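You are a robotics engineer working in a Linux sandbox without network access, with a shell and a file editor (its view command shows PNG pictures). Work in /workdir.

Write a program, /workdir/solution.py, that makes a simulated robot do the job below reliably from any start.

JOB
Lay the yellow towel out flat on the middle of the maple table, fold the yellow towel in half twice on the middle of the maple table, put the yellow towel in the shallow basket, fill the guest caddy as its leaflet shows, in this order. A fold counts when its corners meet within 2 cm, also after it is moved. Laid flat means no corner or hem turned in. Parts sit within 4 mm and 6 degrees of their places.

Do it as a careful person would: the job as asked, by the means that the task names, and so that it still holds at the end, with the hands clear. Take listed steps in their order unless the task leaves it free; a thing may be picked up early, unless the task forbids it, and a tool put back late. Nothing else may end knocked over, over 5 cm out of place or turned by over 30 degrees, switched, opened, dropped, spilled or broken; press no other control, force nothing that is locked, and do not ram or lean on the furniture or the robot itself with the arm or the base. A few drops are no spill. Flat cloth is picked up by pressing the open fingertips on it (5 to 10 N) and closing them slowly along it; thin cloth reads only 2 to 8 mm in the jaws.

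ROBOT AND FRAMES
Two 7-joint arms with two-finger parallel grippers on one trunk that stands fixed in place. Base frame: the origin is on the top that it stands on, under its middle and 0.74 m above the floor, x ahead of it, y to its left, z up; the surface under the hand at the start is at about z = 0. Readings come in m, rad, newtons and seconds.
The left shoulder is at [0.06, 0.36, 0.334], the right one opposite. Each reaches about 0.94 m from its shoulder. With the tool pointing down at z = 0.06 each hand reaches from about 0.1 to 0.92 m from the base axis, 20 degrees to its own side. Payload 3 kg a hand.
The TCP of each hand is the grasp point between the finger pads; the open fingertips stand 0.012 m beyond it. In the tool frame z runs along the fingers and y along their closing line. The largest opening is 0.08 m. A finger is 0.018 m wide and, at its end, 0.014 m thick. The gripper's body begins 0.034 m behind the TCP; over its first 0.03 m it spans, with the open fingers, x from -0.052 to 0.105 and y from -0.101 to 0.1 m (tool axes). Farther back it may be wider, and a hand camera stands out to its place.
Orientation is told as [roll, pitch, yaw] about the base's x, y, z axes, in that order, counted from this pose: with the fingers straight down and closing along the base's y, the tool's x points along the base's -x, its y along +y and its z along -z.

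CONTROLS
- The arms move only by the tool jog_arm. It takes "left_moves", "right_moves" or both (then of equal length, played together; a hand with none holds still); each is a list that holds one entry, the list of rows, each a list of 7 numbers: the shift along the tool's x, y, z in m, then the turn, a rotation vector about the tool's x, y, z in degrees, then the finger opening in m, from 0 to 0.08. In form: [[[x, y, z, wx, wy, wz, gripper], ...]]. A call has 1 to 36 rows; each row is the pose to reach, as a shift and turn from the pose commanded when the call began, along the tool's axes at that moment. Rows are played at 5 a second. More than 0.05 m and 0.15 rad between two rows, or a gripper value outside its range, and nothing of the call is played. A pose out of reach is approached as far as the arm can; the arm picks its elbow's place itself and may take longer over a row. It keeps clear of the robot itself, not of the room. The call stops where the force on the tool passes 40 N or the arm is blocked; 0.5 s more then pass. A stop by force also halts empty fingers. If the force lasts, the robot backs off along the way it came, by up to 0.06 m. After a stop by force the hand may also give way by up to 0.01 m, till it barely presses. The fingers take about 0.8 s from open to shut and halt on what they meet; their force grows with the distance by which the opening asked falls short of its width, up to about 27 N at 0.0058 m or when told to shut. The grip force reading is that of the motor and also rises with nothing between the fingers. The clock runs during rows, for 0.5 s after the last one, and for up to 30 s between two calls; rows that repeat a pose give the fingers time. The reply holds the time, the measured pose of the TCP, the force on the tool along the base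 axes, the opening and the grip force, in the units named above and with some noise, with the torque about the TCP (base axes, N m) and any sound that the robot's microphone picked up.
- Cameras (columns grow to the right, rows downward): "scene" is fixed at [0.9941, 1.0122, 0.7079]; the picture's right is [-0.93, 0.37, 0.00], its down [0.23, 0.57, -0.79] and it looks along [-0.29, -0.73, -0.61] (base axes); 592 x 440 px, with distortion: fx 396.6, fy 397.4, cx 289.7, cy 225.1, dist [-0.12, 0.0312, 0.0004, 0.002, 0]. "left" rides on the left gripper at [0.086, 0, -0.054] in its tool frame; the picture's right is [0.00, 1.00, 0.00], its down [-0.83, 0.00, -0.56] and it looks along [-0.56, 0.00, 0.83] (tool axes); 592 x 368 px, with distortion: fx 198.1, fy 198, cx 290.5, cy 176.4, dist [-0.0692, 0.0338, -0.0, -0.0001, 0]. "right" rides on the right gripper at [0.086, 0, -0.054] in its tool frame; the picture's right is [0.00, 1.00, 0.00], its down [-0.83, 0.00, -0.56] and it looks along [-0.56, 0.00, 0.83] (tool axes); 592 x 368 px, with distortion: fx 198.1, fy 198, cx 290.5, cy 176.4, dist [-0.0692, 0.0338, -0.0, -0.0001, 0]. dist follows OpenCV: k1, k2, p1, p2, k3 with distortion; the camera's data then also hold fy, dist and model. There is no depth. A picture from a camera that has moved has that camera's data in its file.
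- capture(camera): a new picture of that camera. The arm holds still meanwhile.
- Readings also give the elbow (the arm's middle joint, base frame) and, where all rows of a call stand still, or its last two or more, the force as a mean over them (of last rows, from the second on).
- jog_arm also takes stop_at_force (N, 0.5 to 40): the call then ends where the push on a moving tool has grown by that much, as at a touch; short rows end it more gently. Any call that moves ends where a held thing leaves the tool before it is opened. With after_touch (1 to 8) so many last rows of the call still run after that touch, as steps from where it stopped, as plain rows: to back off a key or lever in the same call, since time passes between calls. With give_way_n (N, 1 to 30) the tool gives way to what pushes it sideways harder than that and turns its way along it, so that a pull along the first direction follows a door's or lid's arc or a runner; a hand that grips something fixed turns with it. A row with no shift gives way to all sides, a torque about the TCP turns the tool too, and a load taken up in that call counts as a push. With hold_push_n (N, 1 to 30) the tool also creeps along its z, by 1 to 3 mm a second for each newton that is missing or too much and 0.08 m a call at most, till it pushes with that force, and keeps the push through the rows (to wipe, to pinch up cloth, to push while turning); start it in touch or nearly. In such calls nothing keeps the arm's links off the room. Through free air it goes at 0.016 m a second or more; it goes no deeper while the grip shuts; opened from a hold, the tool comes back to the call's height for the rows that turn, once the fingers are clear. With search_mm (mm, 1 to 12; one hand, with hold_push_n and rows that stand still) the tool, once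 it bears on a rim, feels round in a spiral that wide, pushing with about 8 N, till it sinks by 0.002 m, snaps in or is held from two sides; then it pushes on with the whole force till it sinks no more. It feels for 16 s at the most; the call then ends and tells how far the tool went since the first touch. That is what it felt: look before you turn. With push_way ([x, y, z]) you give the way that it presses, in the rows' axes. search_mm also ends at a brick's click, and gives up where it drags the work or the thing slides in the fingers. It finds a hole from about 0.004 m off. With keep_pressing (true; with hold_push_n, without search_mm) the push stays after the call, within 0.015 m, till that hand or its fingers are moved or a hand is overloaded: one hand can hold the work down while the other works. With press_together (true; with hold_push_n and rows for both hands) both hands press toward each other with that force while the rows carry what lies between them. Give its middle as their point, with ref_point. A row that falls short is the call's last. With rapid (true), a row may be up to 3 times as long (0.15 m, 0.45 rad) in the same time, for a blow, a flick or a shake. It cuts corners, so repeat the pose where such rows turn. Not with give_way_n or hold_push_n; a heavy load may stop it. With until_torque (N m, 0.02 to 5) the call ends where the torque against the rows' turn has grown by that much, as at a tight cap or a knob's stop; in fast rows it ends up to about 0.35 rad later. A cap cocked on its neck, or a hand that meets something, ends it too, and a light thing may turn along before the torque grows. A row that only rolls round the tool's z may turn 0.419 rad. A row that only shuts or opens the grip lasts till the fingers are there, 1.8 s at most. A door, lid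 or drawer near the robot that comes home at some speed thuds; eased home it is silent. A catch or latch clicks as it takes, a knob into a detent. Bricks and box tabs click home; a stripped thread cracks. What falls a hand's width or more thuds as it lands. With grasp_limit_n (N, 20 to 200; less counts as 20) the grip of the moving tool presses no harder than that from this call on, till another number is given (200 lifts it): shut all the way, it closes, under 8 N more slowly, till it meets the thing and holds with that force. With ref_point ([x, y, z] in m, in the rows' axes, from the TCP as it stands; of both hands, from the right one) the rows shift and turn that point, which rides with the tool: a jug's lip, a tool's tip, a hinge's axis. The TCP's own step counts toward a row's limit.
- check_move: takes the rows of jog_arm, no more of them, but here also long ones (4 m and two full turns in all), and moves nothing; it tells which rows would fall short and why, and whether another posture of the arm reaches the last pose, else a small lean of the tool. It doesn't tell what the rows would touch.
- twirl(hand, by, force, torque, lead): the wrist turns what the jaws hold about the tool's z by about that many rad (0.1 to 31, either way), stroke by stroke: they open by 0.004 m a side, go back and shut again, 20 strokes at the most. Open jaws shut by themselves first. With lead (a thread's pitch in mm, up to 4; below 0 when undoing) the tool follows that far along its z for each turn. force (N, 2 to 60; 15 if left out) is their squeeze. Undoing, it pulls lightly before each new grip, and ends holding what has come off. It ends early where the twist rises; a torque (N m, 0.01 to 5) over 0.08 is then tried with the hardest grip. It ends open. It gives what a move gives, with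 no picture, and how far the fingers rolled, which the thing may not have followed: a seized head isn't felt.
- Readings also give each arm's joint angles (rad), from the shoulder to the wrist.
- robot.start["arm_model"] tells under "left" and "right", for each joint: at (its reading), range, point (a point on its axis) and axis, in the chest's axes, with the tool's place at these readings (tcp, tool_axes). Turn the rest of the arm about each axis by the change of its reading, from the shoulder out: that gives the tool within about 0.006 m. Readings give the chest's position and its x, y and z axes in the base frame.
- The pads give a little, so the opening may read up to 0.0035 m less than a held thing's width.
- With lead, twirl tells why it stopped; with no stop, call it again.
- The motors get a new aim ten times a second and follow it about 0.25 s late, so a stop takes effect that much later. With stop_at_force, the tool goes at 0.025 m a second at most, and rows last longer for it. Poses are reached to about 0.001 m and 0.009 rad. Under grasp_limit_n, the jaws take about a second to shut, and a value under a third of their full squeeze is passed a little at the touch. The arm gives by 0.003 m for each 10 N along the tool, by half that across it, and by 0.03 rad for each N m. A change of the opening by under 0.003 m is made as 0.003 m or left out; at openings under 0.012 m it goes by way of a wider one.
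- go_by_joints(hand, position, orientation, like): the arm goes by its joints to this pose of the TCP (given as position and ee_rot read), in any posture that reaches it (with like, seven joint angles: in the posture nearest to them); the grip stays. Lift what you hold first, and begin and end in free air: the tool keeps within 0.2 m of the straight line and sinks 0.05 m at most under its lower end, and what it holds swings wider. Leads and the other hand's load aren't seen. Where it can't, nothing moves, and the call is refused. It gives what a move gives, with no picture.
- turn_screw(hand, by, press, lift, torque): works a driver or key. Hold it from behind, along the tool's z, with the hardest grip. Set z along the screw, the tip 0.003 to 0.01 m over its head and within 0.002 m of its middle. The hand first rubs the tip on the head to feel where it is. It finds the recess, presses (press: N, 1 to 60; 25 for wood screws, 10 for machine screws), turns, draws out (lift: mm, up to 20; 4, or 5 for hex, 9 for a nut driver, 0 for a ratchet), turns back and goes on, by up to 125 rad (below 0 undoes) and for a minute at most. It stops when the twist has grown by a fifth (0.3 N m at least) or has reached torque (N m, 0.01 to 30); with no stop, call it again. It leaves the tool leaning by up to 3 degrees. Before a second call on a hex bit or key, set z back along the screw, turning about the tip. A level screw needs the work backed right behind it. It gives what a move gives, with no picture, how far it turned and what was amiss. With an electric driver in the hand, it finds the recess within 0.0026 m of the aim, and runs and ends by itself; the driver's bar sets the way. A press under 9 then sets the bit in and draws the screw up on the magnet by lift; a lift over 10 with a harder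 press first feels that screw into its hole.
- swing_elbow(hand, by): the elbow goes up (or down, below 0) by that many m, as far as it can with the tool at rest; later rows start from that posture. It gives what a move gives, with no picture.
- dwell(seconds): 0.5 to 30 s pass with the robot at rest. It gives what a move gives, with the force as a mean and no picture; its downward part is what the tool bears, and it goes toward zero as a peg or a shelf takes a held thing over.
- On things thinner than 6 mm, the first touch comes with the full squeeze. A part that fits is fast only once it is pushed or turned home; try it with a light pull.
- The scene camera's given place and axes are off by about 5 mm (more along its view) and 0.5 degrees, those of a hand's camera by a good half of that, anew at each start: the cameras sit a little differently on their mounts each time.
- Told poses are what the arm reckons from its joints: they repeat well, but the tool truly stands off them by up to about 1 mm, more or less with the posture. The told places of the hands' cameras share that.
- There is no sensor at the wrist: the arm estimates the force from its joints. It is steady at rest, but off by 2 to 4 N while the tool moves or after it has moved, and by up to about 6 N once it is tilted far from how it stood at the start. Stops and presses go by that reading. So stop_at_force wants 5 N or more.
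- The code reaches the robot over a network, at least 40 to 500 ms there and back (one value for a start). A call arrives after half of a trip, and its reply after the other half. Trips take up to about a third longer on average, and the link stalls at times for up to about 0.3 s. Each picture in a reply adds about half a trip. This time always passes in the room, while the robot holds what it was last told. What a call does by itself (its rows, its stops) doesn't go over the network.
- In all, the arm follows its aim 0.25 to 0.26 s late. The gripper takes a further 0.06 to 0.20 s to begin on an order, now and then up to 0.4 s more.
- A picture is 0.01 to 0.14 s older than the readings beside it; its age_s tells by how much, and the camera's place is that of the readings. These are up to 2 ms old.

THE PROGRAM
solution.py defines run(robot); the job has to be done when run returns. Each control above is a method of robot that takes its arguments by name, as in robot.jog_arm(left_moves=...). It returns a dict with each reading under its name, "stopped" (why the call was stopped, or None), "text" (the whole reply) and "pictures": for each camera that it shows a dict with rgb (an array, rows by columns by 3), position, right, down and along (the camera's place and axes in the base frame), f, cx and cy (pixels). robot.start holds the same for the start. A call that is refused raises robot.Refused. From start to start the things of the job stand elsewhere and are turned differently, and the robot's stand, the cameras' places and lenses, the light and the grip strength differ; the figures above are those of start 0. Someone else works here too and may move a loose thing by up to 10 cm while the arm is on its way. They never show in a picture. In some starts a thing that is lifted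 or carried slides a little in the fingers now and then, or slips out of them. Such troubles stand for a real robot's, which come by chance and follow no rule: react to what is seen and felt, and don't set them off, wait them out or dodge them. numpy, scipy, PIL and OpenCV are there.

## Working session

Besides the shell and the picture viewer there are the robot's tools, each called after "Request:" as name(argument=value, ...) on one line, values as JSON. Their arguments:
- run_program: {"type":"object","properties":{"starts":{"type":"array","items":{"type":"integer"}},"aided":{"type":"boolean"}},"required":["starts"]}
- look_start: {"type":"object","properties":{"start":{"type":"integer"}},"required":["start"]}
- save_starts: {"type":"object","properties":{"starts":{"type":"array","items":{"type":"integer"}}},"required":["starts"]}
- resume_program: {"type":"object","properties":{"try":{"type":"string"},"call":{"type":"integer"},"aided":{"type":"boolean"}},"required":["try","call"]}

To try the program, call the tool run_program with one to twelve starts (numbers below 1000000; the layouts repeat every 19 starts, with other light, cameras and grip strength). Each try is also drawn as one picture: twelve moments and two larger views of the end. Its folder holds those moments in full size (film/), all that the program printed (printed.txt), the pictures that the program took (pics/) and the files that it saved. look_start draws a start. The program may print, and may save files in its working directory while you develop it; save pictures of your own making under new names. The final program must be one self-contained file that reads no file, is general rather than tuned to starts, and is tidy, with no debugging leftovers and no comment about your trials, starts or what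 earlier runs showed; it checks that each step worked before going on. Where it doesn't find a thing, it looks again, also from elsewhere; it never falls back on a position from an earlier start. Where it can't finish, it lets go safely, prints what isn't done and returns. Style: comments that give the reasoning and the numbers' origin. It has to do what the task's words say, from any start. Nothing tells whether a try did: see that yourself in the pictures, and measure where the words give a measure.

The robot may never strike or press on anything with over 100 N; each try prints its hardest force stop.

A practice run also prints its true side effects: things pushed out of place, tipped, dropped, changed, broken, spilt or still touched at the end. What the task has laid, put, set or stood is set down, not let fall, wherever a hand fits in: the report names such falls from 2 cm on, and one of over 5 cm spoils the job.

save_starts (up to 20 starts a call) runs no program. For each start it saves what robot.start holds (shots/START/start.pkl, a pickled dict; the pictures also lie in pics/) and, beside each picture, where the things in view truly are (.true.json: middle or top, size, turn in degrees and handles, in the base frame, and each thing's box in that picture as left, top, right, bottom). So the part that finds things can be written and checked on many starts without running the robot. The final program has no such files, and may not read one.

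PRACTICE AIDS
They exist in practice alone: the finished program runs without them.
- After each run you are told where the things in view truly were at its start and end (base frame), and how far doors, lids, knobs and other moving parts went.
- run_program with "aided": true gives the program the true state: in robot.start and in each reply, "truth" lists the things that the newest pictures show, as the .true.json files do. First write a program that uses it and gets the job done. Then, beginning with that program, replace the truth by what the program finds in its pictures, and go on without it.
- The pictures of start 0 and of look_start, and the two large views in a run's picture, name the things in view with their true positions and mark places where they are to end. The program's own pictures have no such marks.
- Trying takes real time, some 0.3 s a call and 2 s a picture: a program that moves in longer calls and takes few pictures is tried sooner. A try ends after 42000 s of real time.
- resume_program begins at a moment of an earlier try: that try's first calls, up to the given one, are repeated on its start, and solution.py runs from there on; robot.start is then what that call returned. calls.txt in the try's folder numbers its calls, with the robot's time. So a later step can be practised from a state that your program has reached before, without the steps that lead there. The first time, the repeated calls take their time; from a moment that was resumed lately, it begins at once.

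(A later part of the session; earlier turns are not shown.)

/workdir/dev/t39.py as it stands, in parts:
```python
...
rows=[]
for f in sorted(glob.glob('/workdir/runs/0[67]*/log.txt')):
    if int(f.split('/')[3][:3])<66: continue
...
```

```bash
cd /workdir; cat src/2_vision.py
```

```text
# ------------------------------------------------------------------------------ pictures

CLEAR_ROWS = 226  # below this row a hand's camera sees its own fingers


class Picture:
    """A hand camera's picture, with its pose corrected by the measured mounting error."""

    def __init__(self, data, mount):
        self.data, self.rgb = data, data["rgb"]
        told = np.column_stack([data["right"], data["down"], data["along"]])
        self.eye = np.array(data["position"]) + told @ mount[:3]
        self.axes = told @ Rotation.from_rotvec(mount[3:]).as_matrix()
        self.matrix = np.array([[data["f"], 0, data["cx"]], [0, data["fy"], data["cy"]], [0, 0, 1]])
        self.smooth = self.tint = None

    def project(self, points):
        local = (points - self.eye) @ self.axes
        x, y = (local[..., i] / np.maximum(local[..., 2], 1e-3) for i in (0, 1))
        k1, k2, p1, p2, k3 = self.data["dist"]
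        r2 = np.minimum(x * x + y * y, 6.0)
        k = 1 + r2 * (k1 + r2 * (k2 + r2 * k3))
        bent = np.stack([x * k + 2 * p1 * x * y + p2 * (r2 + 2 * x * x),
                         y * k + 2 * p2 * x * y + p1 * (r2 + 2 * y * y)], axis=-1)
        return bent * self.matrix.diagonal()[:2] + self.matrix[:2, 2]

    def rays(self, pixels):
        flat = cv2.undistortPointsIter(np.reshape(pixels, (-1, 1, 2)).astype(float), self.matrix,
                                       np.array(self.data["dist"], float), None, None, (3, 30, 1e-6))
        return at(flat[:, 0], 1) @ self.axes.T

    def on_plane(self, pixels, z):
        rays = self.rays(pixels)
        return self.eye[:2] + rays[:, :2] * (z - self.eye[2]) / np.minimum(rays[:, 2:], -0.1)

    def clear(self, pixels):
        return ((pixels > 2) & (pixels < [self.rgb.shape[1] - 3, CLEAR_ROWS])).all(axis=-1)

    def read(self, image, points):
        """The image's values at a 2D array of points, and which of them are in view."""
        pixels = self.project(points).astype(np.float32)
        values = cv2.remap(image, pixels[..., 0], pixels[..., 1], cv2.INTER_LINEAR,
                           borderMode=cv2.BORDER_REPLICATE)
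        return values, self.clear(pixels)

    def colours(self):
        if self.smooth is None:
            self.smooth = cv2.GaussianBlur(self.rgb.astype(np.float32), (0, 0), 0.7)
        return self.smooth

    def tints(self):
        """log(R/G), log(B/G) and log G, less those of the maple table.  This takes out
        the exposure and the colour cast, and most of the shadows."""
        if self.tint is None:
            red, green, blue = cv2.split(np.log(self.colours() + 8))
            tint = cv2.merge([red - green, blue - green, green])
            some = tint[:CLEAR_ROWS:3, ::3].reshape(-1, 3)
            wood = some[(np.abs(some[:, :2] - [0.37, -0.42]) < 0.22).all(axis=1)]
            self.tint = tint - np.float32(np.median(wood, 0) if len(wood) > 200 else [0.33, -0.41, 4.5])
        return self.tint


# Colours as ranges of the first two tints.
HUES = {"green": ((-3.0, -0.5), (-1.5, 0.15)), "orange": ((0.22, 0.9), (-1.5, -0.05)),
        "pink": ((0.05, 0.5), (0.28, 0.65)), "purple": ((-0.1, 0.6), (0.7, 3.0)),
        "blue": ((-3.0, -0.48), (0.38, 3.0)), "white": ((-0.42, -0.13), (0.1, 0.5))}


def hue(picture, name):
    (a0, a1), (b0, b1) = HUES[name]
    return np.float32(cv2.inRange(picture.tints(), (a0, b0, -9), (a1, b1, 9)) > 0)


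class Sheet:
    """A map of the table round a point; rows run along x and columns along y."""

    def __init__(self, middle, half, cell):
        self.cell = cell
        self.xy = middle[:2] + self.offsets(*half)

    def offsets(self, half_x, half_y):
        x, y = (np.arange(-round(h / self.cell), round(h / self.cell) + 1) for h in (half_x, half_y))
        return np.stack(np.meshgrid(x, y, indexing="ij"), axis=-1) * self.cell

    def draw(self, picture, image, z):
        values, seen = picture.read(image, at(self.xy, z))
        return values * seen.reshape(seen.shape + (1,) * (values.ndim - 2))

    def peak(self, scores):
        cell = np.unravel_index(np.argmax(scores), scores.shape)
        return float(scores[cell]), self.xy[cell]

    def find_box(self, half, angles, score):
        """The best pose of a rectangular thing.  score gets the map's offsets in the
        thing's frame, to build its stencils from, and returns a map of merits."""
        offsets = self.offsets(*[np.hypot(*half) + 0.025] * 2)

        def best(trials):
            return max(((*self.peak(score(offsets @ spin(a))), a) for a in trials), key=lambda t: t[0])
        merit, middle, angle = best(best(angles)[2] + np.arange(-4, 5))
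        return merit, Box(middle, float(angle), np.array(half))


def mean_under(values, stencil):
    """For every cell, the mean of a map under a stencil that is centred there."""
    weights = np.float32(stencil) / max(np.count_nonzero(stencil), 1)
    return cv2.filter2D(np.float32(values), -1, weights, borderType=cv2.BORDER_CONSTANT)


def band(distance, low, high):
    return (distance > low) & (distance <= high)


def find_front_edge(picture):
    """x of the table's front edge: the line along y across which the brightness jumps at
    most places."""
    sheet = Sheet(np.array([0.75, picture.eye[1]]), (0.15, 0.35), 0.002)
    light, seen = picture.read(picture.tints(), at(sheet.xy, 0))
    jump = np.abs(ndimage.gaussian_filter1d(light, 1.2, axis=0, order=1)).sum(axis=-1) * seen
    return float(sheet.xy[np.argmax(np.percentile(jump, 35, axis=1)), 0, 0])


BASKET_HALF, BASKET_FLOOR, BASKET_RIM = (0.153, 0.118), 0.008, 0.046


def find_basket(picture):
    """Wicker is the only thing here with a strong fine pattern in the colours of wood.  Its
    braided rim, 13 mm wide, looks like the table, but the walls within it are dark."""
    tints = picture.tints()
    light = np.ascontiguousarray(tints[..., 2])
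    wood = (np.abs(tints[..., 0]) < 0.2) & (tints[..., 1] < 0.15)
    rough = np.minimum(np.abs(light - cv2.medianBlur(light, 5)) / 0.05, 1) * wood
    dark = np.clip(cv2.GaussianBlur(light, (0, 0), 5) - light, -0.2, 0.2) / 0.2 * wood
    sheet = Sheet(picture.eye + [0.03, 0, 0], (0.33, 0.35), 0.003)
    rough, dark = (sheet.draw(picture, np.float32(image), BASKET_RIM - 0.004) for image in (rough, dark))

    def score(local):
        gap = beyond_box(local, BASKET_HALF) + 0.013
        return (mean_under(rough, band(gap, -0.025, 0)) - mean_under(rough, band(gap, 0.01, 0.03))
                + mean_under(dark, band(gap, -0.01, 0)) - mean_under(dark, band(gap, 0, 0.01)))
    merit, basket = sheet.find_box(BASKET_HALF, range(-45, 135, 6), score)
    note('basket merit %.2f' % merit, basket.middle, basket.angle)  #DBG
    return basket if merit > 1.05 else None  # a basket in full view has 1.3 or more


def find_tray(picture):
    """The grey tray with what stands on it: a rectangle that is not the colour of wood."""
    tints, half = picture.tints(), (0.11, 0.075)
    sheet = Sheet(picture.eye, (0.25, 0.35), 0.004)
    grey = sheet.draw(picture, np.float32((tints[..., 1] > 0.15) & (tints[..., 2] < 0.1)), 0.012)
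    grey -= sheet.draw(picture, np.float32(tints[..., 1] > 0.8), 0.012)

    def score(local):
        gap = beyond_box(local, half)
        return mean_under(grey, gap < 0) - mean_under(np.abs(grey), band(gap, 0.004, 0.024))
    merit, tray = sheet.find_box(half, range(0, 180, 6), score)
    note('tray merit %.2f' % merit)  #DBG
    return tray if merit > 0.25 else None


def find_tub(picture):
    """Points of the blue tub that stands beyond the basket."""
    sheet = Sheet(picture.eye + [0, 0.25, 0], (0.4, 0.3), 0.008)
    blue = ndimage.binary_opening(sheet.draw(picture, hue(picture, "blue"), 0.03) > 0.5, iterations=2)
    return sheet.xy[blue & ~ndimage.binary_erosion(blue)]


# ------------------------------------------------------------------------------ round things

RED, GREEN, BLUE = range(3)
# A level circle, this high over a thing's foot.  Each of its edges has a radius and is
# brighter outside (+1) or inside (-1) in the channel that shows it best.
Rim = namedtuple("Rim", "height channel edges")
# hold is the TCP's height over the foot: enough for the fingertips to stay above the seat.
Part = namedtuple("Part", "name hue radius height hold seat rim")
CAP = Rim(0.078, BLUE, ((0.01, -1),))
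# In the order of the leaflet, each with the seat that it shows, in the caddy's frame.
PARTS = (
    Part("shampoo", "green", 0.015, 0.078, 0.052, (-0.076, 0.033, 0.005), CAP),
    Part("body wash", "orange", 0.015, 0.078, 0.052, (-0.030, 0.033, 0.005), CAP),
    Part("lotion", "pink", 0.015, 0.078, 0.052, (0.016, 0.033, 0.005), CAP),
    Part("candle", "purple", 0.021, 0.043, 0.037, (0.069, 0.032, 0.005),
         Rim(0.0428, GREEN, ((0.0184, -1),))),
    Part("dish", "blue", 0.028, 0.022, 0.026, (-0.048, -0.026, 0.005),
         Rim(0.0207, BLUE, ((0.0247, 1), (0.028, -1)))),
    Part("soap", "white", 0.0205, 0.022, 0.0235, (-0.048, -0.026, 0.019),
         Rim(0.0205, RED, ((0.0201, -1),))),
    Part("cup", "white", 0.025, 0.070, 0.052, (0.036, -0.028, 0.005),
         Rim(0.0707, BLUE, ((0.0218, 1),))))
CANDLE, DISH, SOAP, CUP = PARTS[3:]
RECESSED = tuple(part for part in PARTS if part is not SOAP)  # the soap's seat is the dish
CADDY_HALF, CADDY_TOP, TRAY_FLOOR = (0.1, 0.062), 0.015, 0.004
PLAY = 0.0008  # a recess is this much wider in radius than its part
SPOKES = 48


def rim_pixels(picture, middle, radius, sign, reach, channel):
    """Where a level circle's edge crosses each of its spokes, searched within reach."""
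    steps = np.arange(-reach, reach, 0.0001)
    points = at(middle[:2] + circle(SPOKES)[:, None] * (radius + steps)[:, None], middle[2])
    colours, seen = picture.read(picture.colours(), points)
    slope = sign * ndimage.gaussian_filter1d(colours[..., channel], 4, axis=1, order=1)
    crests = (slope == ndimage.maximum_filter1d(slope, 7, axis=1)) & seen
    crests[:, :2] = crests[:, -2:] = False
    merit = slope * crests * (1 - 0.5 * (steps / reach) ** 2)
    good = merit.max(axis=1) > 0.12  # grey levels in 0.1 mm; grain stays below this
    return picture.project(points[np.arange(SPOKES), merit.argmax(axis=1)][good])


def robust_fit(misses, start, scale):
    return optimize.least_squares(misses, start, loss="cauchy", f_scale=scale, x_scale=0.001).x


def fit_rim(pictures, foot, rim):
    """The foot under a rim, refined, and the share of spokes that agree with it.  From one
    picture the height stays as given, from several it is measured."""
    middle, free = foot + UP * rim.height, 3 if len(pictures) > 1 else 2
    for reach in (0.004, 0.0025, 0.0015):
        found = [(p, radius, rim_pixels(p, middle, radius, sign, reach, rim.channel))
                 for p in pictures for radius, sign in rim.edges]
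        found = [f for f in found if len(f[2]) > 8]
        if len({id(f[0]) for f in found}) < free - 1:
            return foot, 0.0

        def misses(guess):
            x, y, z = *guess, *middle[free:]
            return np.concatenate([np.linalg.norm(p.on_plane(pixels, z) - [x, y], axis=1) - radius
                                   for p, radius, pixels in found])
        middle[:free] = robust_fit(misses, middle[:free], reach / 5)
    agree = np.count_nonzero(np.abs(misses(middle[:free])) < 0.0006)
    return middle - UP * rim.height, agree / (SPOKES * len(pictures) * len(rim.edges))


def fit_caddy(pictures, caddy, parts, mount=None):
    """The caddy's pose from the rims of these parts' recesses, the share of spokes that
    agree, and the camera's mounting error, which is solved for if a start for it is given."""
    state = np.r_[caddy.middle, np.radians(caddy.angle), () if mount is None else mount]

    def unpack(state):
        views = pictures if mount is None else [Picture(p.data, state[3:]) for p in pictures]
        return Box(state[:2], np.degrees(state[2]), caddy.half), views
    for reach in (0.008, 0.004, 0.002):
        box, views = unpack(state)
        found = [np.vstack([np.column_stack([pixels, np.tile([*part.seat[:2], part.radius + PLAY], (len(pixels), 1))])
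                            for part in parts for pixels in
                            [rim_pixels(view, at(box.place(part.seat[:2]), CADDY_TOP), part.radius + PLAY, 1, reach, RED)]])
                 for view in views]
        if min(map(len, found)) < 12:
            return caddy, 0.0, mount

        def misses(state):
            box, views = unpack(state)
            return np.concatenate([
                np.linalg.norm(v.on_plane(f[:, :2], CADDY_TOP) - box.place(f[:, 2:4]), axis=1) - f[:, 4]
                for v, f in zip(views, found)] + [0.05 * state[3:]])
        state = robust_fit(misses, state, reach / 6)
    share = np.count_nonzero(np.abs(misses(state)) < 0.0007) / SPOKES / len(parts) / len(pictures)
    return unpack(state)[0], share, state[3:]


def find_caddy(picture, empty, angles=range(-180, 180, 6)):
    """The caddy by its bamboo, which is lighter and yellower than the table, and by the dark
    rims and coloured floors of the recesses that are still empty."""
    sheet = Sheet(picture.eye + [0.1, 0, 0], (0.22, 0.3), 0.003)
    tints = sheet.draw(picture, picture.tints(), CADDY_TOP)
    bamboo = np.clip(-tints[..., 1] * 5, -1, 1) * (np.abs(tints[..., 1]) < 0.4)
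    light = np.clip(tints[..., 2] - cv2.GaussianBlur(tints[..., 2], (0, 0), 4), -0.2, 0.2) / 0.2
    floors = {part: sheet.draw(picture, hue(picture, part.hue), 0.009) for part in empty if part.rim is CAP}

    def score(local):
        gap = beyond_box(local, CADDY_HALF)
        rims = {p: np.linalg.norm(local - p.seat[:2], axis=-1) - p.radius - PLAY for p in RECESSED}
        merit = (mean_under(bamboo, (gap < 0) & (np.min(list(rims.values()), axis=0) > 0))
                 - mean_under(bamboo, band(gap, 0, 0.02))) / 2
        if empty:
            rim = np.min([rims[p] for p in empty], axis=0)
            merit += mean_under(light, band(rim, 0, 0.005)) - mean_under(light, band(rim, -0.005, 0))
        return merit + sum(mean_under(floor, rims[p] < -0.003) for p, floor in floors.items()) / 3
    merit, caddy = sheet.find_box(CADDY_HALF, angles, score)
    note('caddy merit %.2f' % merit)  #DBG
    return caddy if merit > 0.3 else None


def find_part(pictures, part, around, span, foot=TRAY_FLOOR):
    """Where a part's foot stands, or None.  All pictures must show a circle of its size at
    its height, and its colour on the body below."""
    sheet, rim = Sheet(around, (span, span), 0.002), part.rim
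    offsets = sheet.offsets(0.044, 0.044)
    radii = np.linalg.norm(offsets, axis=-1)
    rounds, tinted = [], []
    for picture in pictures:
        light = sheet.draw(picture, np.log(picture.colours()[..., rim.channel] + 20), foot + rim.height)
        slopes = [ndimage.gaussian_filter1d(light, 0.7, axis=axis, order=1) for axis in (0, 1)]
        strength = np.hypot(*slopes) + 0.03
        ring = sum(sign * (np.abs(radii - r) < 0.0015) / r for r, sign in rim.edges)[..., None] * offsets
        rounds.append(sum(mean_under(slopes[i] / strength, ring[..., i]) for i in (0, 1)))
        body = sheet.draw(picture, hue(picture, part.hue), foot + 0.68 * part.height)
        tinted.append(mean_under(body, radii < part.radius + 0.002))
    enough = 0.08 if part is CANDLE else 0.25  # from above, a candle shows little of its glass
    colour = np.minimum(np.mean(tinted, 0) / enough, 1)
    merit, xy = sheet.peak((np.mean(rounds, 0) + np.min(rounds, 0)) / 2 * colour * (colour > 0.5))
    place, share = fit_rim(pictures, at(xy, foot), rim)
    note(part.name, 'merit %.2f share %.2f foot %.4f' % (merit, share, place[2]))  #DBG
    sure = share > (0.45 if part is DISH else 0.65)  # of the dish's two edges, one is faint
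    return place if sure and merit > 0.15 and abs(place[2] - foot) < 0.008 else None


def find_fallen(pictures, part, around, span):
    """The merit and the box of a bottle or the cup lying on its side.  A bottle's box points
    from its coloured foot to its white cap; from above, the cup's ends look alike."""
    sheet, half = Sheet(around, (span, span), 0.002), (part.height / 2, part.radius)

    def seen(name):  # the tray has the hue of white, but is darker than the table
        return np.min([sheet.draw(p, hue(p, name) * (p.tints()[..., 2] > (0 if name == "white" else -9)), part.radius)
                       for p in pictures], axis=0)
    own, white = seen(part.hue), seen("white")

    def score(local):
        gap, low = beyond_box(local, half), local[..., 0] < 0.022 - half[0]
        return (mean_under(own, (gap < 0) & low) * mean_under(white, (gap < 0) & ~low)
                - mean_under(np.maximum(own, white), band(gap, 0.002, 0.012)))
    return sheet.find_box(half, range(0, 360, 9), score)


def end_contrast(picture, lying):
    """How unevenly the rear end of the lying cup is lit: its mouth more so than its base."""
    disc = np.linspace(0.2, 0.75, 5)[:, None, None] * CUP.radius * circle(16)
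    points = at(lying.place([-lying.half[0], 0]) + disc[..., :1] * way(lying.angle + 90), CUP.radius)
    return picture.read(picture.tints(), points + disc[..., 1:] * UP)[0][..., 2].std()


# ------------------------------------------------------------------------------ cloth

TOWEL_HALF = np.array([0.208, 0.136])
LAYER = 0.0065  # what each layer of the towel adds to the height
STEP = 0.002  # between the points of an outline


def yellowness(picture):
    """About 0 on wood, 0.65 on the towel and 0.35 in its deepest shadows."""
    tints = picture.tints()
    return -(tints[..., 0] + tints[..., 1]) * (tints[..., 0] > -0.45)


def towel_mask(picture):
    yellow = yellowness(picture)
    patches, count = ndimage.label(yellow > 0.31)
    sizes = np.bincount(patches[yellow > 0.48], minlength=count + 1)
    return ndimage.binary_fill_holes(patches == sizes.argmax()) if sizes.max() > 150 else None


def find_outline(picture, z=0.005):
    """The towel's outline on a level plane, as points in counter-clockwise order."""
    mask = towel_mask(picture)
    if mask is None:
        return None
    fine = cv2.resize(cv2.GaussianBlur(np.float32(mask), (0, 0), 0.7), None, fx=3, fy=3) > 0.5
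    contour = max(cv2.findContours(np.uint8(fine), cv2.RETR_EXTERNAL, cv2.CHAIN_APPROX_NONE)[0], key=len)
    points = ndimage.gaussian_filter1d(picture.on_plane((contour[:, 0] - 1) / 3, z), 2, axis=0, mode="wrap")
    points = np.vstack([points, points[0]])[::1 if cv2.contourArea(np.float32(points), True) > 0 else -1]
    run = np.r_[0, np.cumsum(np.linalg.norm(np.diff(points, axis=0), axis=1))]
    return np.column_stack([np.interp(np.arange(0, run[-1], STEP), run, c) for c in points.T])


def share_open(outline):
    """How much of the towel's area the outline encloses."""
    return cv2.contourArea(np.float32(outline)) / (4 * TOWEL_HALF.prod())


def depth_in(outline, points):
    contour = np.float32(outline * 1000)
    return np.array([cv2.pointPolygonTest(contour, tuple(p * 1000), True) for p in points]) / 1000


# sides: the directions in which the outline leaves the point, forwards and backwards.
# flaw is 0 for a right angle between straight sides and below 1 for a likely true corner.
Tip = namedtuple("Tip", "xy sides flaw")


def find_tips(outline):
    def opening(steps):
        back, ahead = (np.roll(outline, s, axis=0) - outline for s in (steps, -steps))
        return (bearing(back.T) - bearing(ahead.T)) % 360
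    angles, tips = (opening(6) + opening(12)) / 2, []
    for i in np.flatnonzero((angles == ndimage.minimum_filter1d(angles, 15, mode="wrap")) & (angles < 140)):
        legs = [outline[(i + s * np.arange(3, 21)) % len(outline)] for s in (1, -1)]
        sides = [unit(leg[-4:].mean(axis=0) - leg[:4].mean(axis=0)) for leg in legs]
        bend = max(np.abs((leg - leg.mean(axis=0)) @ [-s[1], s[0]]).max() for leg, s in zip(legs, sides))
        tips.append(Tip(outline[i], sides, abs(np.degrees(np.arccos(sides[0] @ sides[1])) - 88) / 30 + bend / 0.005))
    return tips


def trace_hem(picture, tip, side):
    """Follows the hem that leaves a corner, along the outline and on over other cloth, where
    it throws a thin shadow.  Returns its points and how clear it is, from 0 to 1."""
    along, across = tip.sides[side], way(bearing(tip.sides[side]) + (-90 if side else 90))
    s, t = np.arange(0, 0.44, 0.004), np.arange(-0.15, 0.15, 0.001)
    points = tip.xy + s[:, None, None] * along + t[:, None] * across
    cloth = picture.read(np.float32(towel_mask(picture)), at(points, LAYER))[0]
    light = ndimage.gaussian_filter1d(picture.read(picture.tints(), at(points, LAYER))[0][..., 2], 1, axis=0)

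    def beside(values, steps):
        return np.roll(values, -steps, axis=-1)
    shadow = (np.minimum(beside(light, 4), beside(light, -5)) - light) * beside(cloth, 4)
    signs = np.maximum(beside(cloth, 3) - beside(cloth, -3), np.clip(shadow / 0.06, 0, 1))
    total, moves = [-np.abs(t) * 1000], []
    for row in signs[1:]:
        options = np.array([beside(total[-1], k) - 0.1 * k * k for k in range(-2, 3)])
        moves.append(options.argmax(axis=0) - 2)
        total.append(options.max(axis=0) + row - 0.4)
    end, lane = np.unravel_index(np.argmax(total), signs.shape)
    lanes = [lane]
    for move in moves[:end][::-1]:
        lanes.insert(0, (lanes[0] + move[lanes[0]]) % len(t))
    return points[np.arange(end + 1), lanes], signs[np.arange(end + 1), lanes].mean()


def fit_cloth(outline):
    """The rectangle that fits an outline, with its long side first, and the largest distance
    of the outline from it or of its corners from the outline."""
    middle, size, angle = cv2.minAreaRect(np.float32(outline))
    if size[0] < size[1]:
        size, angle = size[::-1], angle + 90

    start = np.r_[middle, np.radians(angle), np.divide(size, 2)]

    def unpack(state):
        return Box(state[:2], nearest(np.degrees(state[2]), 90, 180), state[3:])
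    box = unpack(robust_fit(lambda state: np.r_[unpack(state).gap(outline), 0.1 * (state - start)], start, 0.003))
    return box, max(np.abs(box.gap(outline)).max(), -depth_in(outline, box.corners()).min())


def ledge(pictures, box, outward, z):
    """How far lower layers stick out from under the top one, next to the ends of the folded
    towel's side that faces this way.  The top one's edge is a sharp step into shade."""
    outward, widths = nearest(box.angle + 90, outward, 180), [0.0]
    for picture, end in product(pictures, (-1, 1)):
        s, t = end * (box.half[0] - np.linspace(0.02, 0.04, 10)), box.half[1] + np.arange(-0.09, 0.05, 0.001)
        points = at(box.middle + s[:, None, None] * way(outward + 90) + t[:, None] * way(outward), z)
        rims = picture.read(np.float32(towel_mask(picture)), points)[0].sum(axis=1).round().astype(int)
        light = picture.read(picture.tints(), points)[0][..., 2]
        inwards = np.take_along_axis(light, np.clip(rims[:, None] - np.arange(60), 0, len(t) - 1), 1).mean(axis=0)
        rise = ndimage.gaussian_filter1d(inwards, 1.2, order=1)
        rise -= ndimage.median_filter(rise, 15)
        steps = np.flatnonzero((rise == ndimage.maximum_filter1d(rise, 5)) & (rise > 0.0105))  # folds stay below this
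        widths += list(steps * 0.001 - 0.002)  # the outline's blur adds 2 mm
    return max(widths)
```

```bash
cd /workdir; grep "^S \|^smooth\|^check \|^END" runs/074_*/log.txt | sed 's/runs\/074_//; s/\/log.txt//' | cut -c1-170 | head -150
```

```text
start1102:check 1 [2.4,9.1] 9.917 [0.592,0.246] 89.75 ledge False
start1102:check 2 [-0.1,4.4] 5.18 [0.621,0.184] 89.64 ledge 51
start1102:check 4 [-0.5,5.1] 11.73 [0.645,0.148] 91.51 ledge 10
start1102:check 4 [-0.442,-0.159] 11.07 [0.644,0.147] 91.61 ledge 10
start1102:S start out  -8   0   0 -12 | along   0  -2   2  11 | z   3   8  13  19 | gap 18 | in 268 161 tcp 302.8 w 40.3 46.5 open 0.28 t=324
start1102:S pinch out  -7   0   0 -14 | along   0  -2   2  10 | z   3   9  14  22 | gap 19 | in  94  64 tcp 25.6 w 17.4 18.9 open 0.17 t=339
start1102:S hang  out -23  -3   3  10 | along   7  -2   2  11 | z  52  58  63  85 | gap 33 | in  91  22 tcp 143.7 w 16.7 16.1 open 0.10 t=341
start1102:S down  out  -2   0   0 -17 | along   3  -1   1   9 | z  11  17  23  33 | gap 19 | in  94  71 tcp 39.8 w 16.4 16.4 open 0.17 t=347
start1102:S open  out  -4   0   0 -13 | along   3  -1   1   7 | z  11  16  22  28 | gap 15 | in  95  99 tcp 116.0 w 79.7 80.0 open 0.22 t=352
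start1102:smooth [5.1,-27.4] 15.64 [4.3,4.0] ledge 16
start1102:S pat   out  -4   0   0 -15 | along   3  -1   1   7 | z  11  16  22  29 | gap 16 | in  99  66 tcp 119.7 w 80.0 45.9 open 0.23 t=404
start1102:smooth [4.2,-23.1] 12.79 [3.2,3.3] ledge 17
start1102:S pat   out  -4   0   0 -14 | along   3  -1   1   6 | z  11  16  22  29 | gap 15 | in 100  67 tcp 115.2 w 80.0 45.9 open 0.24 t=420
start1102:smooth [3.7,-18.9] 14.37 [3.0,4.0] ledge 17
start1102:END t=429/892  [[608,468,11],[605,463,16],[607,463,22],[608,478,29]] 0.24 GAP4 15
start1103:check 1 [4.8,13.5] 13.44 [0.599,0.294] 89.54 ledge False
start1103:check 2 [-2.7,5.5] 6.737 [0.627,0.273] 89.33 ledge 1
start1103:check 4 [-2.7,5.5] 9.235 [0.651,0.238] 91.09 ledge 14
start1103:check 4 [0.11,0.02] 8.882 [0.651,0.238] 91.22 ledge 13
start1103:S start out -13  -4   4 -16 | along   3   0   0  10 | z   3   7  11  22 | gap 22 | in 291 161 tcp 302.3 w 40.0 46.5 open 0.27 t=339
start1103:S pinch out -12  -3   3 -13 | along   1  -1   1   4 | z   3   8  14  25 | gap 16 | in  92  64 tcp 27.2 w 15.8 16.7 open 0.16 t=352
start1103:S hang  out -21  -6   6  18 | along  -2  -2   2  10 | z  51  57  62  90 | gap 41 | in  91  21 tcp 143.0 w 15.8 16.4 open 0.10 t=353
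start1103:S down  out  -4  -1   1 -19 | along   1  -3   3  13 | z  11  16  21  29 | gap 24 | in  90  72 tcp 39.4 w 15.5 16.1 open 0.17 t=359
start1103:S open  out  -4  -1   1 -17 | along   2  -2   2  12 | z  11  16  21  30 | gap 22 | in  90 105 tcp 116.8 w 80.0 80.0 open 0.25 t=363
start1103:smooth [7.9,-19.4] 10.1 [0.8,-5.8] ledge 19
start1103:S pat   out  -4  -1   1 -17 | along   2  -2   2  12 | z  11  16  21  30 | gap 22 | in  97  80 tcp 117.1 w 80.0 45.9 open 0.26 t=407
start1103:smooth [7.4,-11.0] 8.898 [0.8,-8.1] ledge 18
start1103:S pat   out  -4  -1   1 -17 | along   2  -2   2  12 | z  11  16  21  30 | gap 22 | in  96  88 tcp 116.8 w 80.0 45.9 open 0.26 t=422
start1103:smooth [7.1,-10.0] 8.48 [0.6,-8.6] ledge 18
start1103:END t=430/882  [[429,595,11],[434,597,16],[430,600,21],[416,585,30]] 0.26 GAP4 22
start1105:check 1 [5.2,12.1] 12.17 [0.592,0.216] 88.3 ledge False
start1105:check 2 [-0.9,5.0] 5.665 [0.62,0.188] 89.69 ledge 1
start1105:check 4 [1.1,4.1] 9.915 [0.643,0.153] 92.06 ledge 7
start1105:check 4 [-0.309,0.018] 10.19 [0.644,0.153] 92.18 ledge 7
start1105:S start out -11  -1   1 -10 | along  -1  -1   1  10 | z   3   8  13  21 | gap 15 | in 284 162 tcp 302.7 w 40.3 46.5 open 0.28 t=342
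start1105:S pinch out -10   0   0 -12 | along  -2  -1   1   9 | z   3   9  14  22 | gap 16 | in  95  65 tcp 25.1 w 17.5 19.2 open 0.17 t=358
start1105:S hang  out -17  -2   2  13 | along   3  -1   1   7 | z  53  58  64  86 | gap 30 | in  94  23 tcp 144.2 w 17.1 16.4 open 0.11 t=361
start1105:S down  out  -3   0   0 -19 | along  -1  -2   2  10 | z  11  17  22  31 | gap 22 | in  98  72 tcp 38.1 w 16.8 16.4 open 0.18 t=367
start1105:S open  out  -3   0   0 -16 | along  -1  -2   2   9 | z  11  17  22  30 | gap 20 | in  98 104 tcp 115.7 w 80.1 79.4 open 0.25 t=374
start1105:smooth [5.1,-11.0] 9.759 [10.3,3.2] ledge 18
start1105:S pat   out  -4   0   0 -16 | along  -1  -2   2   9 | z  11  17  22  30 | gap 20 | in  97  86 tcp 116.2 w 79.4 45.5 open 0.26 t=428
start1105:smooth [5.3,-11.6] 9.414 [10.6,3.9] ledge 18
start1105:S pat   out  -3   0   0 -16 | along  -2  -2   2  10 | z  11  17  22  30 | gap 20 | in  97  85 tcp 115.4 w 79.4 45.5 open 0.26 t=447
start1105:smooth [4.4,-11.7] 8.877 [10.9,4.3] ledge 17
start1105:END t=457/950  [[422,580,11],[422,583,17],[418,582,22],[413,565,30]] 0.26 GAP4 20
start1106:check 1 [0.6,7.2] 9.469 [0.591,0.256] 90.13 ledge False
start1106:check 2 [0.8,4.5] 5.599 [0.617,0.217] 88.88 ledge 2
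start1106:check 4 [-1.4,8.0] 13.64 [0.645,0.182] 90.14 ledge 14
start1106:check 4 [-0.105,0.07] 13.51 [0.645,0.182] 90.27 ledge 14
start1106:S start out -15  -3   3 -14 | along   8   1  -1  11 | z   3   6  11  18 | gap 20 | in 284 155 tcp 302.3 w 39.6 46.2 open 0.29 t=487
start1106:S pinch out -15  -3   3 -16 | along   7   0   0   9 | z   3  10  16  20 | gap 21 | in  92  65 tcp 24.9 w 16.3 15.2 open 0.17 t=504
start1106:S hang  out -14  -3   3  22 | along  -2   0   0   8 | z  58  59  64  91 | gap 38 | in  92  17 tcp 144.3 w 15.9 15.2 open 0.10 t=507
start1106:S down  out -11  -1   1 -17 | along   1   1  -1   8 | z  11  16  23  27 | gap 20 | in  97  72 tcp 37.8 w 15.5 14.4 open 0.18 t=514
start1106:S open  out -11  -1   1 -16 | along   0   2  -2   8 | z  11  16  21  27 | gap 19 | in  96 101 tcp 116.3 w 79.5 79.5 open 0.23 t=521
start1106:smooth [9.6,-30.6] 15.65 [4.4,1.0] ledge 18
start1106:S pat   out -10  -1   1 -17 | along   0   1  -1   8 | z  11  16  22  29 | gap 20 | in  97  67 tcp 115.7 w 79.9 45.5 open 0.25 t=577
start1106:smooth [8.3,-19.1] 14.41 [4.8,4.2] ledge 18
start1106:S pat   out -10  -1   1 -18 | along   0   2  -2   7 | z  11  16  22  30 | gap 21 | in 100  76 tcp 116.2 w 79.9 45.5 open 0.26 t=597
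start1106:smooth [7.5,-14.3] 13.54 [4.9,5.5] ledge 19
start1106:smooth [7.6,-14.2] 12.75 [5.3,6.0] ledge 19
start1106:S pat   out -11  -1   1 -18 | along   0   1  -1   7 | z  11  16  22  30 | gap 21 | in 101  79 tcp 116.5 w 79.9 45.5 open 0.26 t=636
start1106:smooth [6.6,-13.5] 12.88 [5.4,6.1] ledge 19
start1106:S pat   out -11  -1   1 -18 | along   0   1  -1   7 | z  11  16  22  30 | gap 21 | in 100  79 tcp 115.7 w 79.9 45.5 open 0.26 t=657
start1106:smooth [6.3,-13.0] 12.55 [5.6,6.6] ledge 19
start1106:END t=669/1351  [[618,509,30],[605,493,22],[608,494,16],[609,504,11]] 0.26 GAP4 21
start1107:check 1 [-3.1,5.8] 18.81 [0.579,0.324] 87.53 ledge False
start1107:check 1 [-3.0,5.9] 18.48 [0.579,0.324] 87.64 ledge False
start1107:check 1 [-3.3,6.0] 18.56 [0.579,0.324] 87.5 ledge False
start1107:END t=424/824  [[696,118,3],[705,528,8],[436,506,4],[432,139,3]] 0.95 
start1109:check 1 [-0.4,7.2] 9.28 [0.589,0.286] 90.81 ledge False
start1109:check 2 [2.0,5.5] 4.825 [0.622,0.217] 89.86 ledge 1
start1109:check 4 [0.3,4.0] 11.11 [0.65,0.184] 88.13 ledge 10
start1109:check 4 [0.115,0.622] 10.91 [0.65,0.184] 88.28 ledge 9
start1109:S start out -12   0   0 -10 | along   4  -2   2  12 | z   3   3   8  20 | gap 17 | in 275 153 tcp 302.5 w 39.7 45.8 open 0.28 t=335
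start1109:S pinch out -12   0   0 -11 | along   2  -2   2  11 | z   3   4   9  21 | gap 17 | in  94  64 tcp 25.9 w 16.2 18.6 open 0.18 t=348
start1109:S hang  out -12  -3   3  14 | along  -1  -1   1   7 | z  53  59  66  88 | gap 27 | in  96  24 tcp 143.8 w 16.2 15.2 open 0.10 t=350
start1109:S down  out  -5   0   0 -19 | along  -1  -1   1  10 | z  11  16  22  32 | gap 22 | in  97  70 tcp 38.8 w 15.8 15.4 open 0.17 t=355
start1109:S open  out  -4   0   0 -17 | along  -1  -1   1  10 | z  11  16  22  30 | gap 20 | in  98 103 tcp 116.3 w 80.0 79.8 open 0.25 t=360
start1109:smooth [8.2,-9.4] 12.04 [7.4,0.8] ledge 19
start1109:S pat   out  -4   0   0 -18 | along  -1  -1   1  11 | z  11  16  22  31 | gap 22 | in  96  90 tcp 118.1 w 79.7 45.9 open 0.26 t=412
start1109:smooth [8.1,-10.4] 11.86 [7.2,1.3] ledge 20
start1109:S pat   out  -4   0   0 -18 | along  -1  -1   1  11 | z  11  16  22  31 | gap 22 | in  95  89 tcp 117.5 w 79.7 45.9 open 0.26 t=427
start1109:smooth [7.9,-10.0] 11.56 [7.6,1.9] ledge 20
start1109:smooth [8.0,-10.3] 11.35 [7.5,2.2] ledge 20
start1109:S pat   out  -4   0   0 -18 | along  -1  -1   1  11 | z  11  16  22  31 | gap 22 | in  97  90 tcp 116.0 w 79.7 45.9 open 0.26 t=453
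start1109:smooth [7.8,-10.4] 11.46 [7.8,2.2] ledge 20
start1109:S pat   out  -4   0   0 -18 | along  -1  -1   1  12 | z  11  16  22  31 | gap 22 | in  96  89 tcp 115.9 w 79.7 45.9 open 0.26 t=468
start1109:smooth [7.7,-9.7] 11.29 [7.7,2.4] ledge 20
start1109:END t=477/1036  [[376,486,11],[376,490,16],[374,490,22],[365,471,31]] 0.26 GAP4 22
start1111:check 1 [0.7,7.2] 16.77 [0.59,0.319] 89.88 ledge False
start1111:check 2 [1.3,7.4] 4.445 [0.624,0.278] 90.29 ledge 1
start1111:check 4 [-0.5,4.0] 8.31 [0.653,0.242] 91.02 ledge 1
start1111:check 4 [0.215,-0.45] 8.232 [0.653,0.242] 91.48 ledge 2
start1111:S start out -18  -1   1   0 | along   6   0   0   4 | z   3   5  10  16 | gap 20 | in 280 162 tcp 303.0 w 40.0 46.5 open 0.27 t=505
start1111:S pinch out -17  -1   1  -2 | along   4   0   0   1 | z   3   7  12  19 | gap 18 | in  96  62 tcp 27.7 w 16.6 18.6 open 0.17 t=518
start1111:S hang  out -20  -3   3   5 | along   7  -1   1   3 | z  68  58  65  78 | gap 25 | in  92  25 tcp 143.8 w 15.8 18.3 open 0.12 t=521
start1111:S down  out -19   1  -1  -9 | along   4   0   0   3 | z  11  13  20  27 | gap 20 | in  97  67 tcp 41.8 w 15.6 17.7 open 0.16 t=526
start1111:S open  out -17   0   0  -3 | along   4   0   0   2 | z  11  12  19  26 | gap 18 | in  96  94 tcp 117.6 w 80.0 80.0 open 0.22 t=532
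start1111:smooth [4.8,-25.9] 13.17 [-1.4,-4.2] ledge 3
start1111:S pat   out -19   0   0  -5 | along   5   0   0   3 | z  11  12  18  25 | gap 20 | in 100  68 tcp 118.6 w 79.6 45.6 open 0.23 t=580
start1111:smooth [4.4,-22.1] 10.8 [-1.0,-2.8] ledge 3
start1111:S pat   out -18   0   0  -5 | along   5   0   0   3 | z  11  12  18  25 | gap 18 | in 100  69 tcp 115.9 w 79.6 45.6 open 0.23 t=596
start1111:smooth [4.6,-21.6] 10.6 [-1.3,-3.2] ledge 3
start1111:END t=605/1323  [[427,620,11],[434,637,12],[434,637,18],[430,632,25]] 0.23 GAP4 18
start1113:check 1 [4.9,10.0] 10.62 [0.593,0.291] 89.81 ledge False
start1113:check 2 [-1.8,2.6] 6.273 [0.622,0.276] 89.98 ledge 0
start1113:check 4 [-0.1,3.9] 12.62 [0.643,0.24] 90.66 ledge 11
start1113:check 4 [0.102,0.113] 12.51 [0.643,0.24] 91.06 ledge 11
start1113:S start out -11  -1   1 -13 | along   4  -1   1  11 | z   4   5  10  21 | gap 18 | in 293 157 tcp 302.5 w 40.0 45.6 open 0.27 t=304
start1113:S pinch out -12   0   0 -12 | along   3  -1   1   6 | z   3   5  10  20 | gap 14 | in  94  64 tcp 27.2 w 16.7 18.8 open 0.17 t=318
start1113:S hang  out -21  -4   4  24 | along   8  -2   2  11 | z  65  59  64  89 | gap 45 | in  91  11 tcp 143.6 w 16.4 17.6 open 0.11 t=320
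start1113:S down  out -16  -1   1 -17 | along   6  -1   1  11 | z  12  13  18  29 | gap 21 | in  94  71 tcp 41.3 w 16.2 17.5 open 0.17 t=326
start1113:S open  out -15  -1   1 -16 | along   5  -1   1   9 | z  12  13  18  29 | gap 19 | in  94 101 tcp 116.7 w 79.7 79.9 open 0.23 t=330
start1113:smooth [5.5,-19.8] 11.7 [3.9,-1.5] ledge 17
start1113:S pat   out -14  -1   1 -15 | along   5  -2   2   9 | z  12  13  18  30 | gap 18 | in  95  76 tcp 116.8 w 79.9 46.1 open 0.28 t=378
start1113:smooth [4.3,-0.4] 13.57 [3.7,-8.1] ledge 18
start1113:END t=388/842  [[380,677,12],[387,690,13],[384,692,18],[376,676,30]] 0.28 GAP4 18
start1117:check 1 [-2.7,4.5] 9.799 [0.583,-0.088] 90.32 ledge False
start1117:check 2 [-0.0,4.3] 7.906 [0.617,-0.12] 90.04 ledge 3
start1117:check 4 [2.8,4.0] 12.91 [0.64,-0.15] 91.25 ledge 4
start1117:check 4 [-0.07,-0.019] 13.12 [0.64,-0.149] 91.29 ledge 5
start1117:S start out -14   0   0  -6 | along   5  -1   1   8 | z   3   7  12  21 | gap 15 | in -30 153 tcp 303.5 w 40.6 46.1 open 0.27 t=343
start1117:S pinch out -11   0   0 -10 | along   3  -1   1   5 | z   5  11  17  33 | gap 12 | in  96  61 tcp 25.1 w 18.8 16.8 open 0.16 t=359
start1117:S hang  out  -9  -3   3  16 | along  -2   0   0   9 | z  61  60  64  85 | gap 27 | in  97  13 tcp 144.1 w 18.6 16.5 open 0.10 t=362
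start1117:S down  out -15  -1   1 -14 | along  -5   0   0   8 | z  11  15  20  31 | gap 17 | in  98  71 tcp 38.0 w 17.7 16.5 open 0.17 t=368
start1117:S open  out -14   0   0 -13 | along  -4  -1   1   9 | z  11  14  20  29 | gap 16 | in  95 103 tcp 115.5 w 79.5 79.8 open 0.25 t=374
start1117:smooth [0.5,-10.4] 16.38 [-6.0,8.1] ledge 16
start1117:S pat   out -14  -1   1 -14 | along  -6   0   0   8 | z  11  14  20  29 | gap 17 | in  97  75 tcp 115.4 w 80.0 45.8 open 0.27 t=426
start1117:smooth [-0.7,-5.0] 13.23 [-5.7,12.2] ledge 16
start1117:END t=436/927  [[408,121,14],[414,134,11],[400,135,29],[407,120,20]] 0.27 GAP4 17
start1118:check 1 [1.7,12.4] 13.07 [0.597,0.3] 89.33 ledge False
start1118:check 2 [-1.5,7.4] 6.688 [0.626,0.281] 90.57 ledge 1
start1118:check 4 [-0.9,5.1] 9.903 [0.653,0.244] 89.75 ledge 9
start1118:check 4 [-0.342,-0.059] 9.907 [0.653,0.244] 90.04 ledge 7
start1118:S start out -17   0   0 -10 | along   7   0   0  10 | z   3   4  10  21 | gap 19 | in 290 161 tcp 302.6 w 39.8 45.9 open 0.27 t=351
start1118:S pinch out -18   0   0 -10 | along   4   0   0   7 | z   3   6  12  23 | gap 19 | in  95  67 tcp 26.0 w 18.0 16.7 open 0.17 t=366
start1118:S hang  out  -9  -3   3  18 | along   7  -1   1   6 | z  69  55  62  88 | gap 27 | in  94  23 tcp 144.0 w 17.9 15.6 open 0.11 t=369
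start1118:S down  out -25  -1   1 -17 | along   6   1  -1   7 | z  11  12  18  29 | gap 27 | in  99  72 tcp 38.8 w 17.7 15.5 open 0.18 t=375
start1118:S open  out -25  -1   1 -15 | along   7   0   0   8 | z  11  11  16  29 | gap 28 | in  99 103 tcp 117.2 w 79.6 79.6 open 0.26 t=381
start1118:smooth [3.5,0.9] 21.75 [1.8,6.9] ledge 17
start1118:END t=429/916  [[610,481,12],[595,463,11],[593,461,17],[608,473,29]] 0.26 GAP4 26
```

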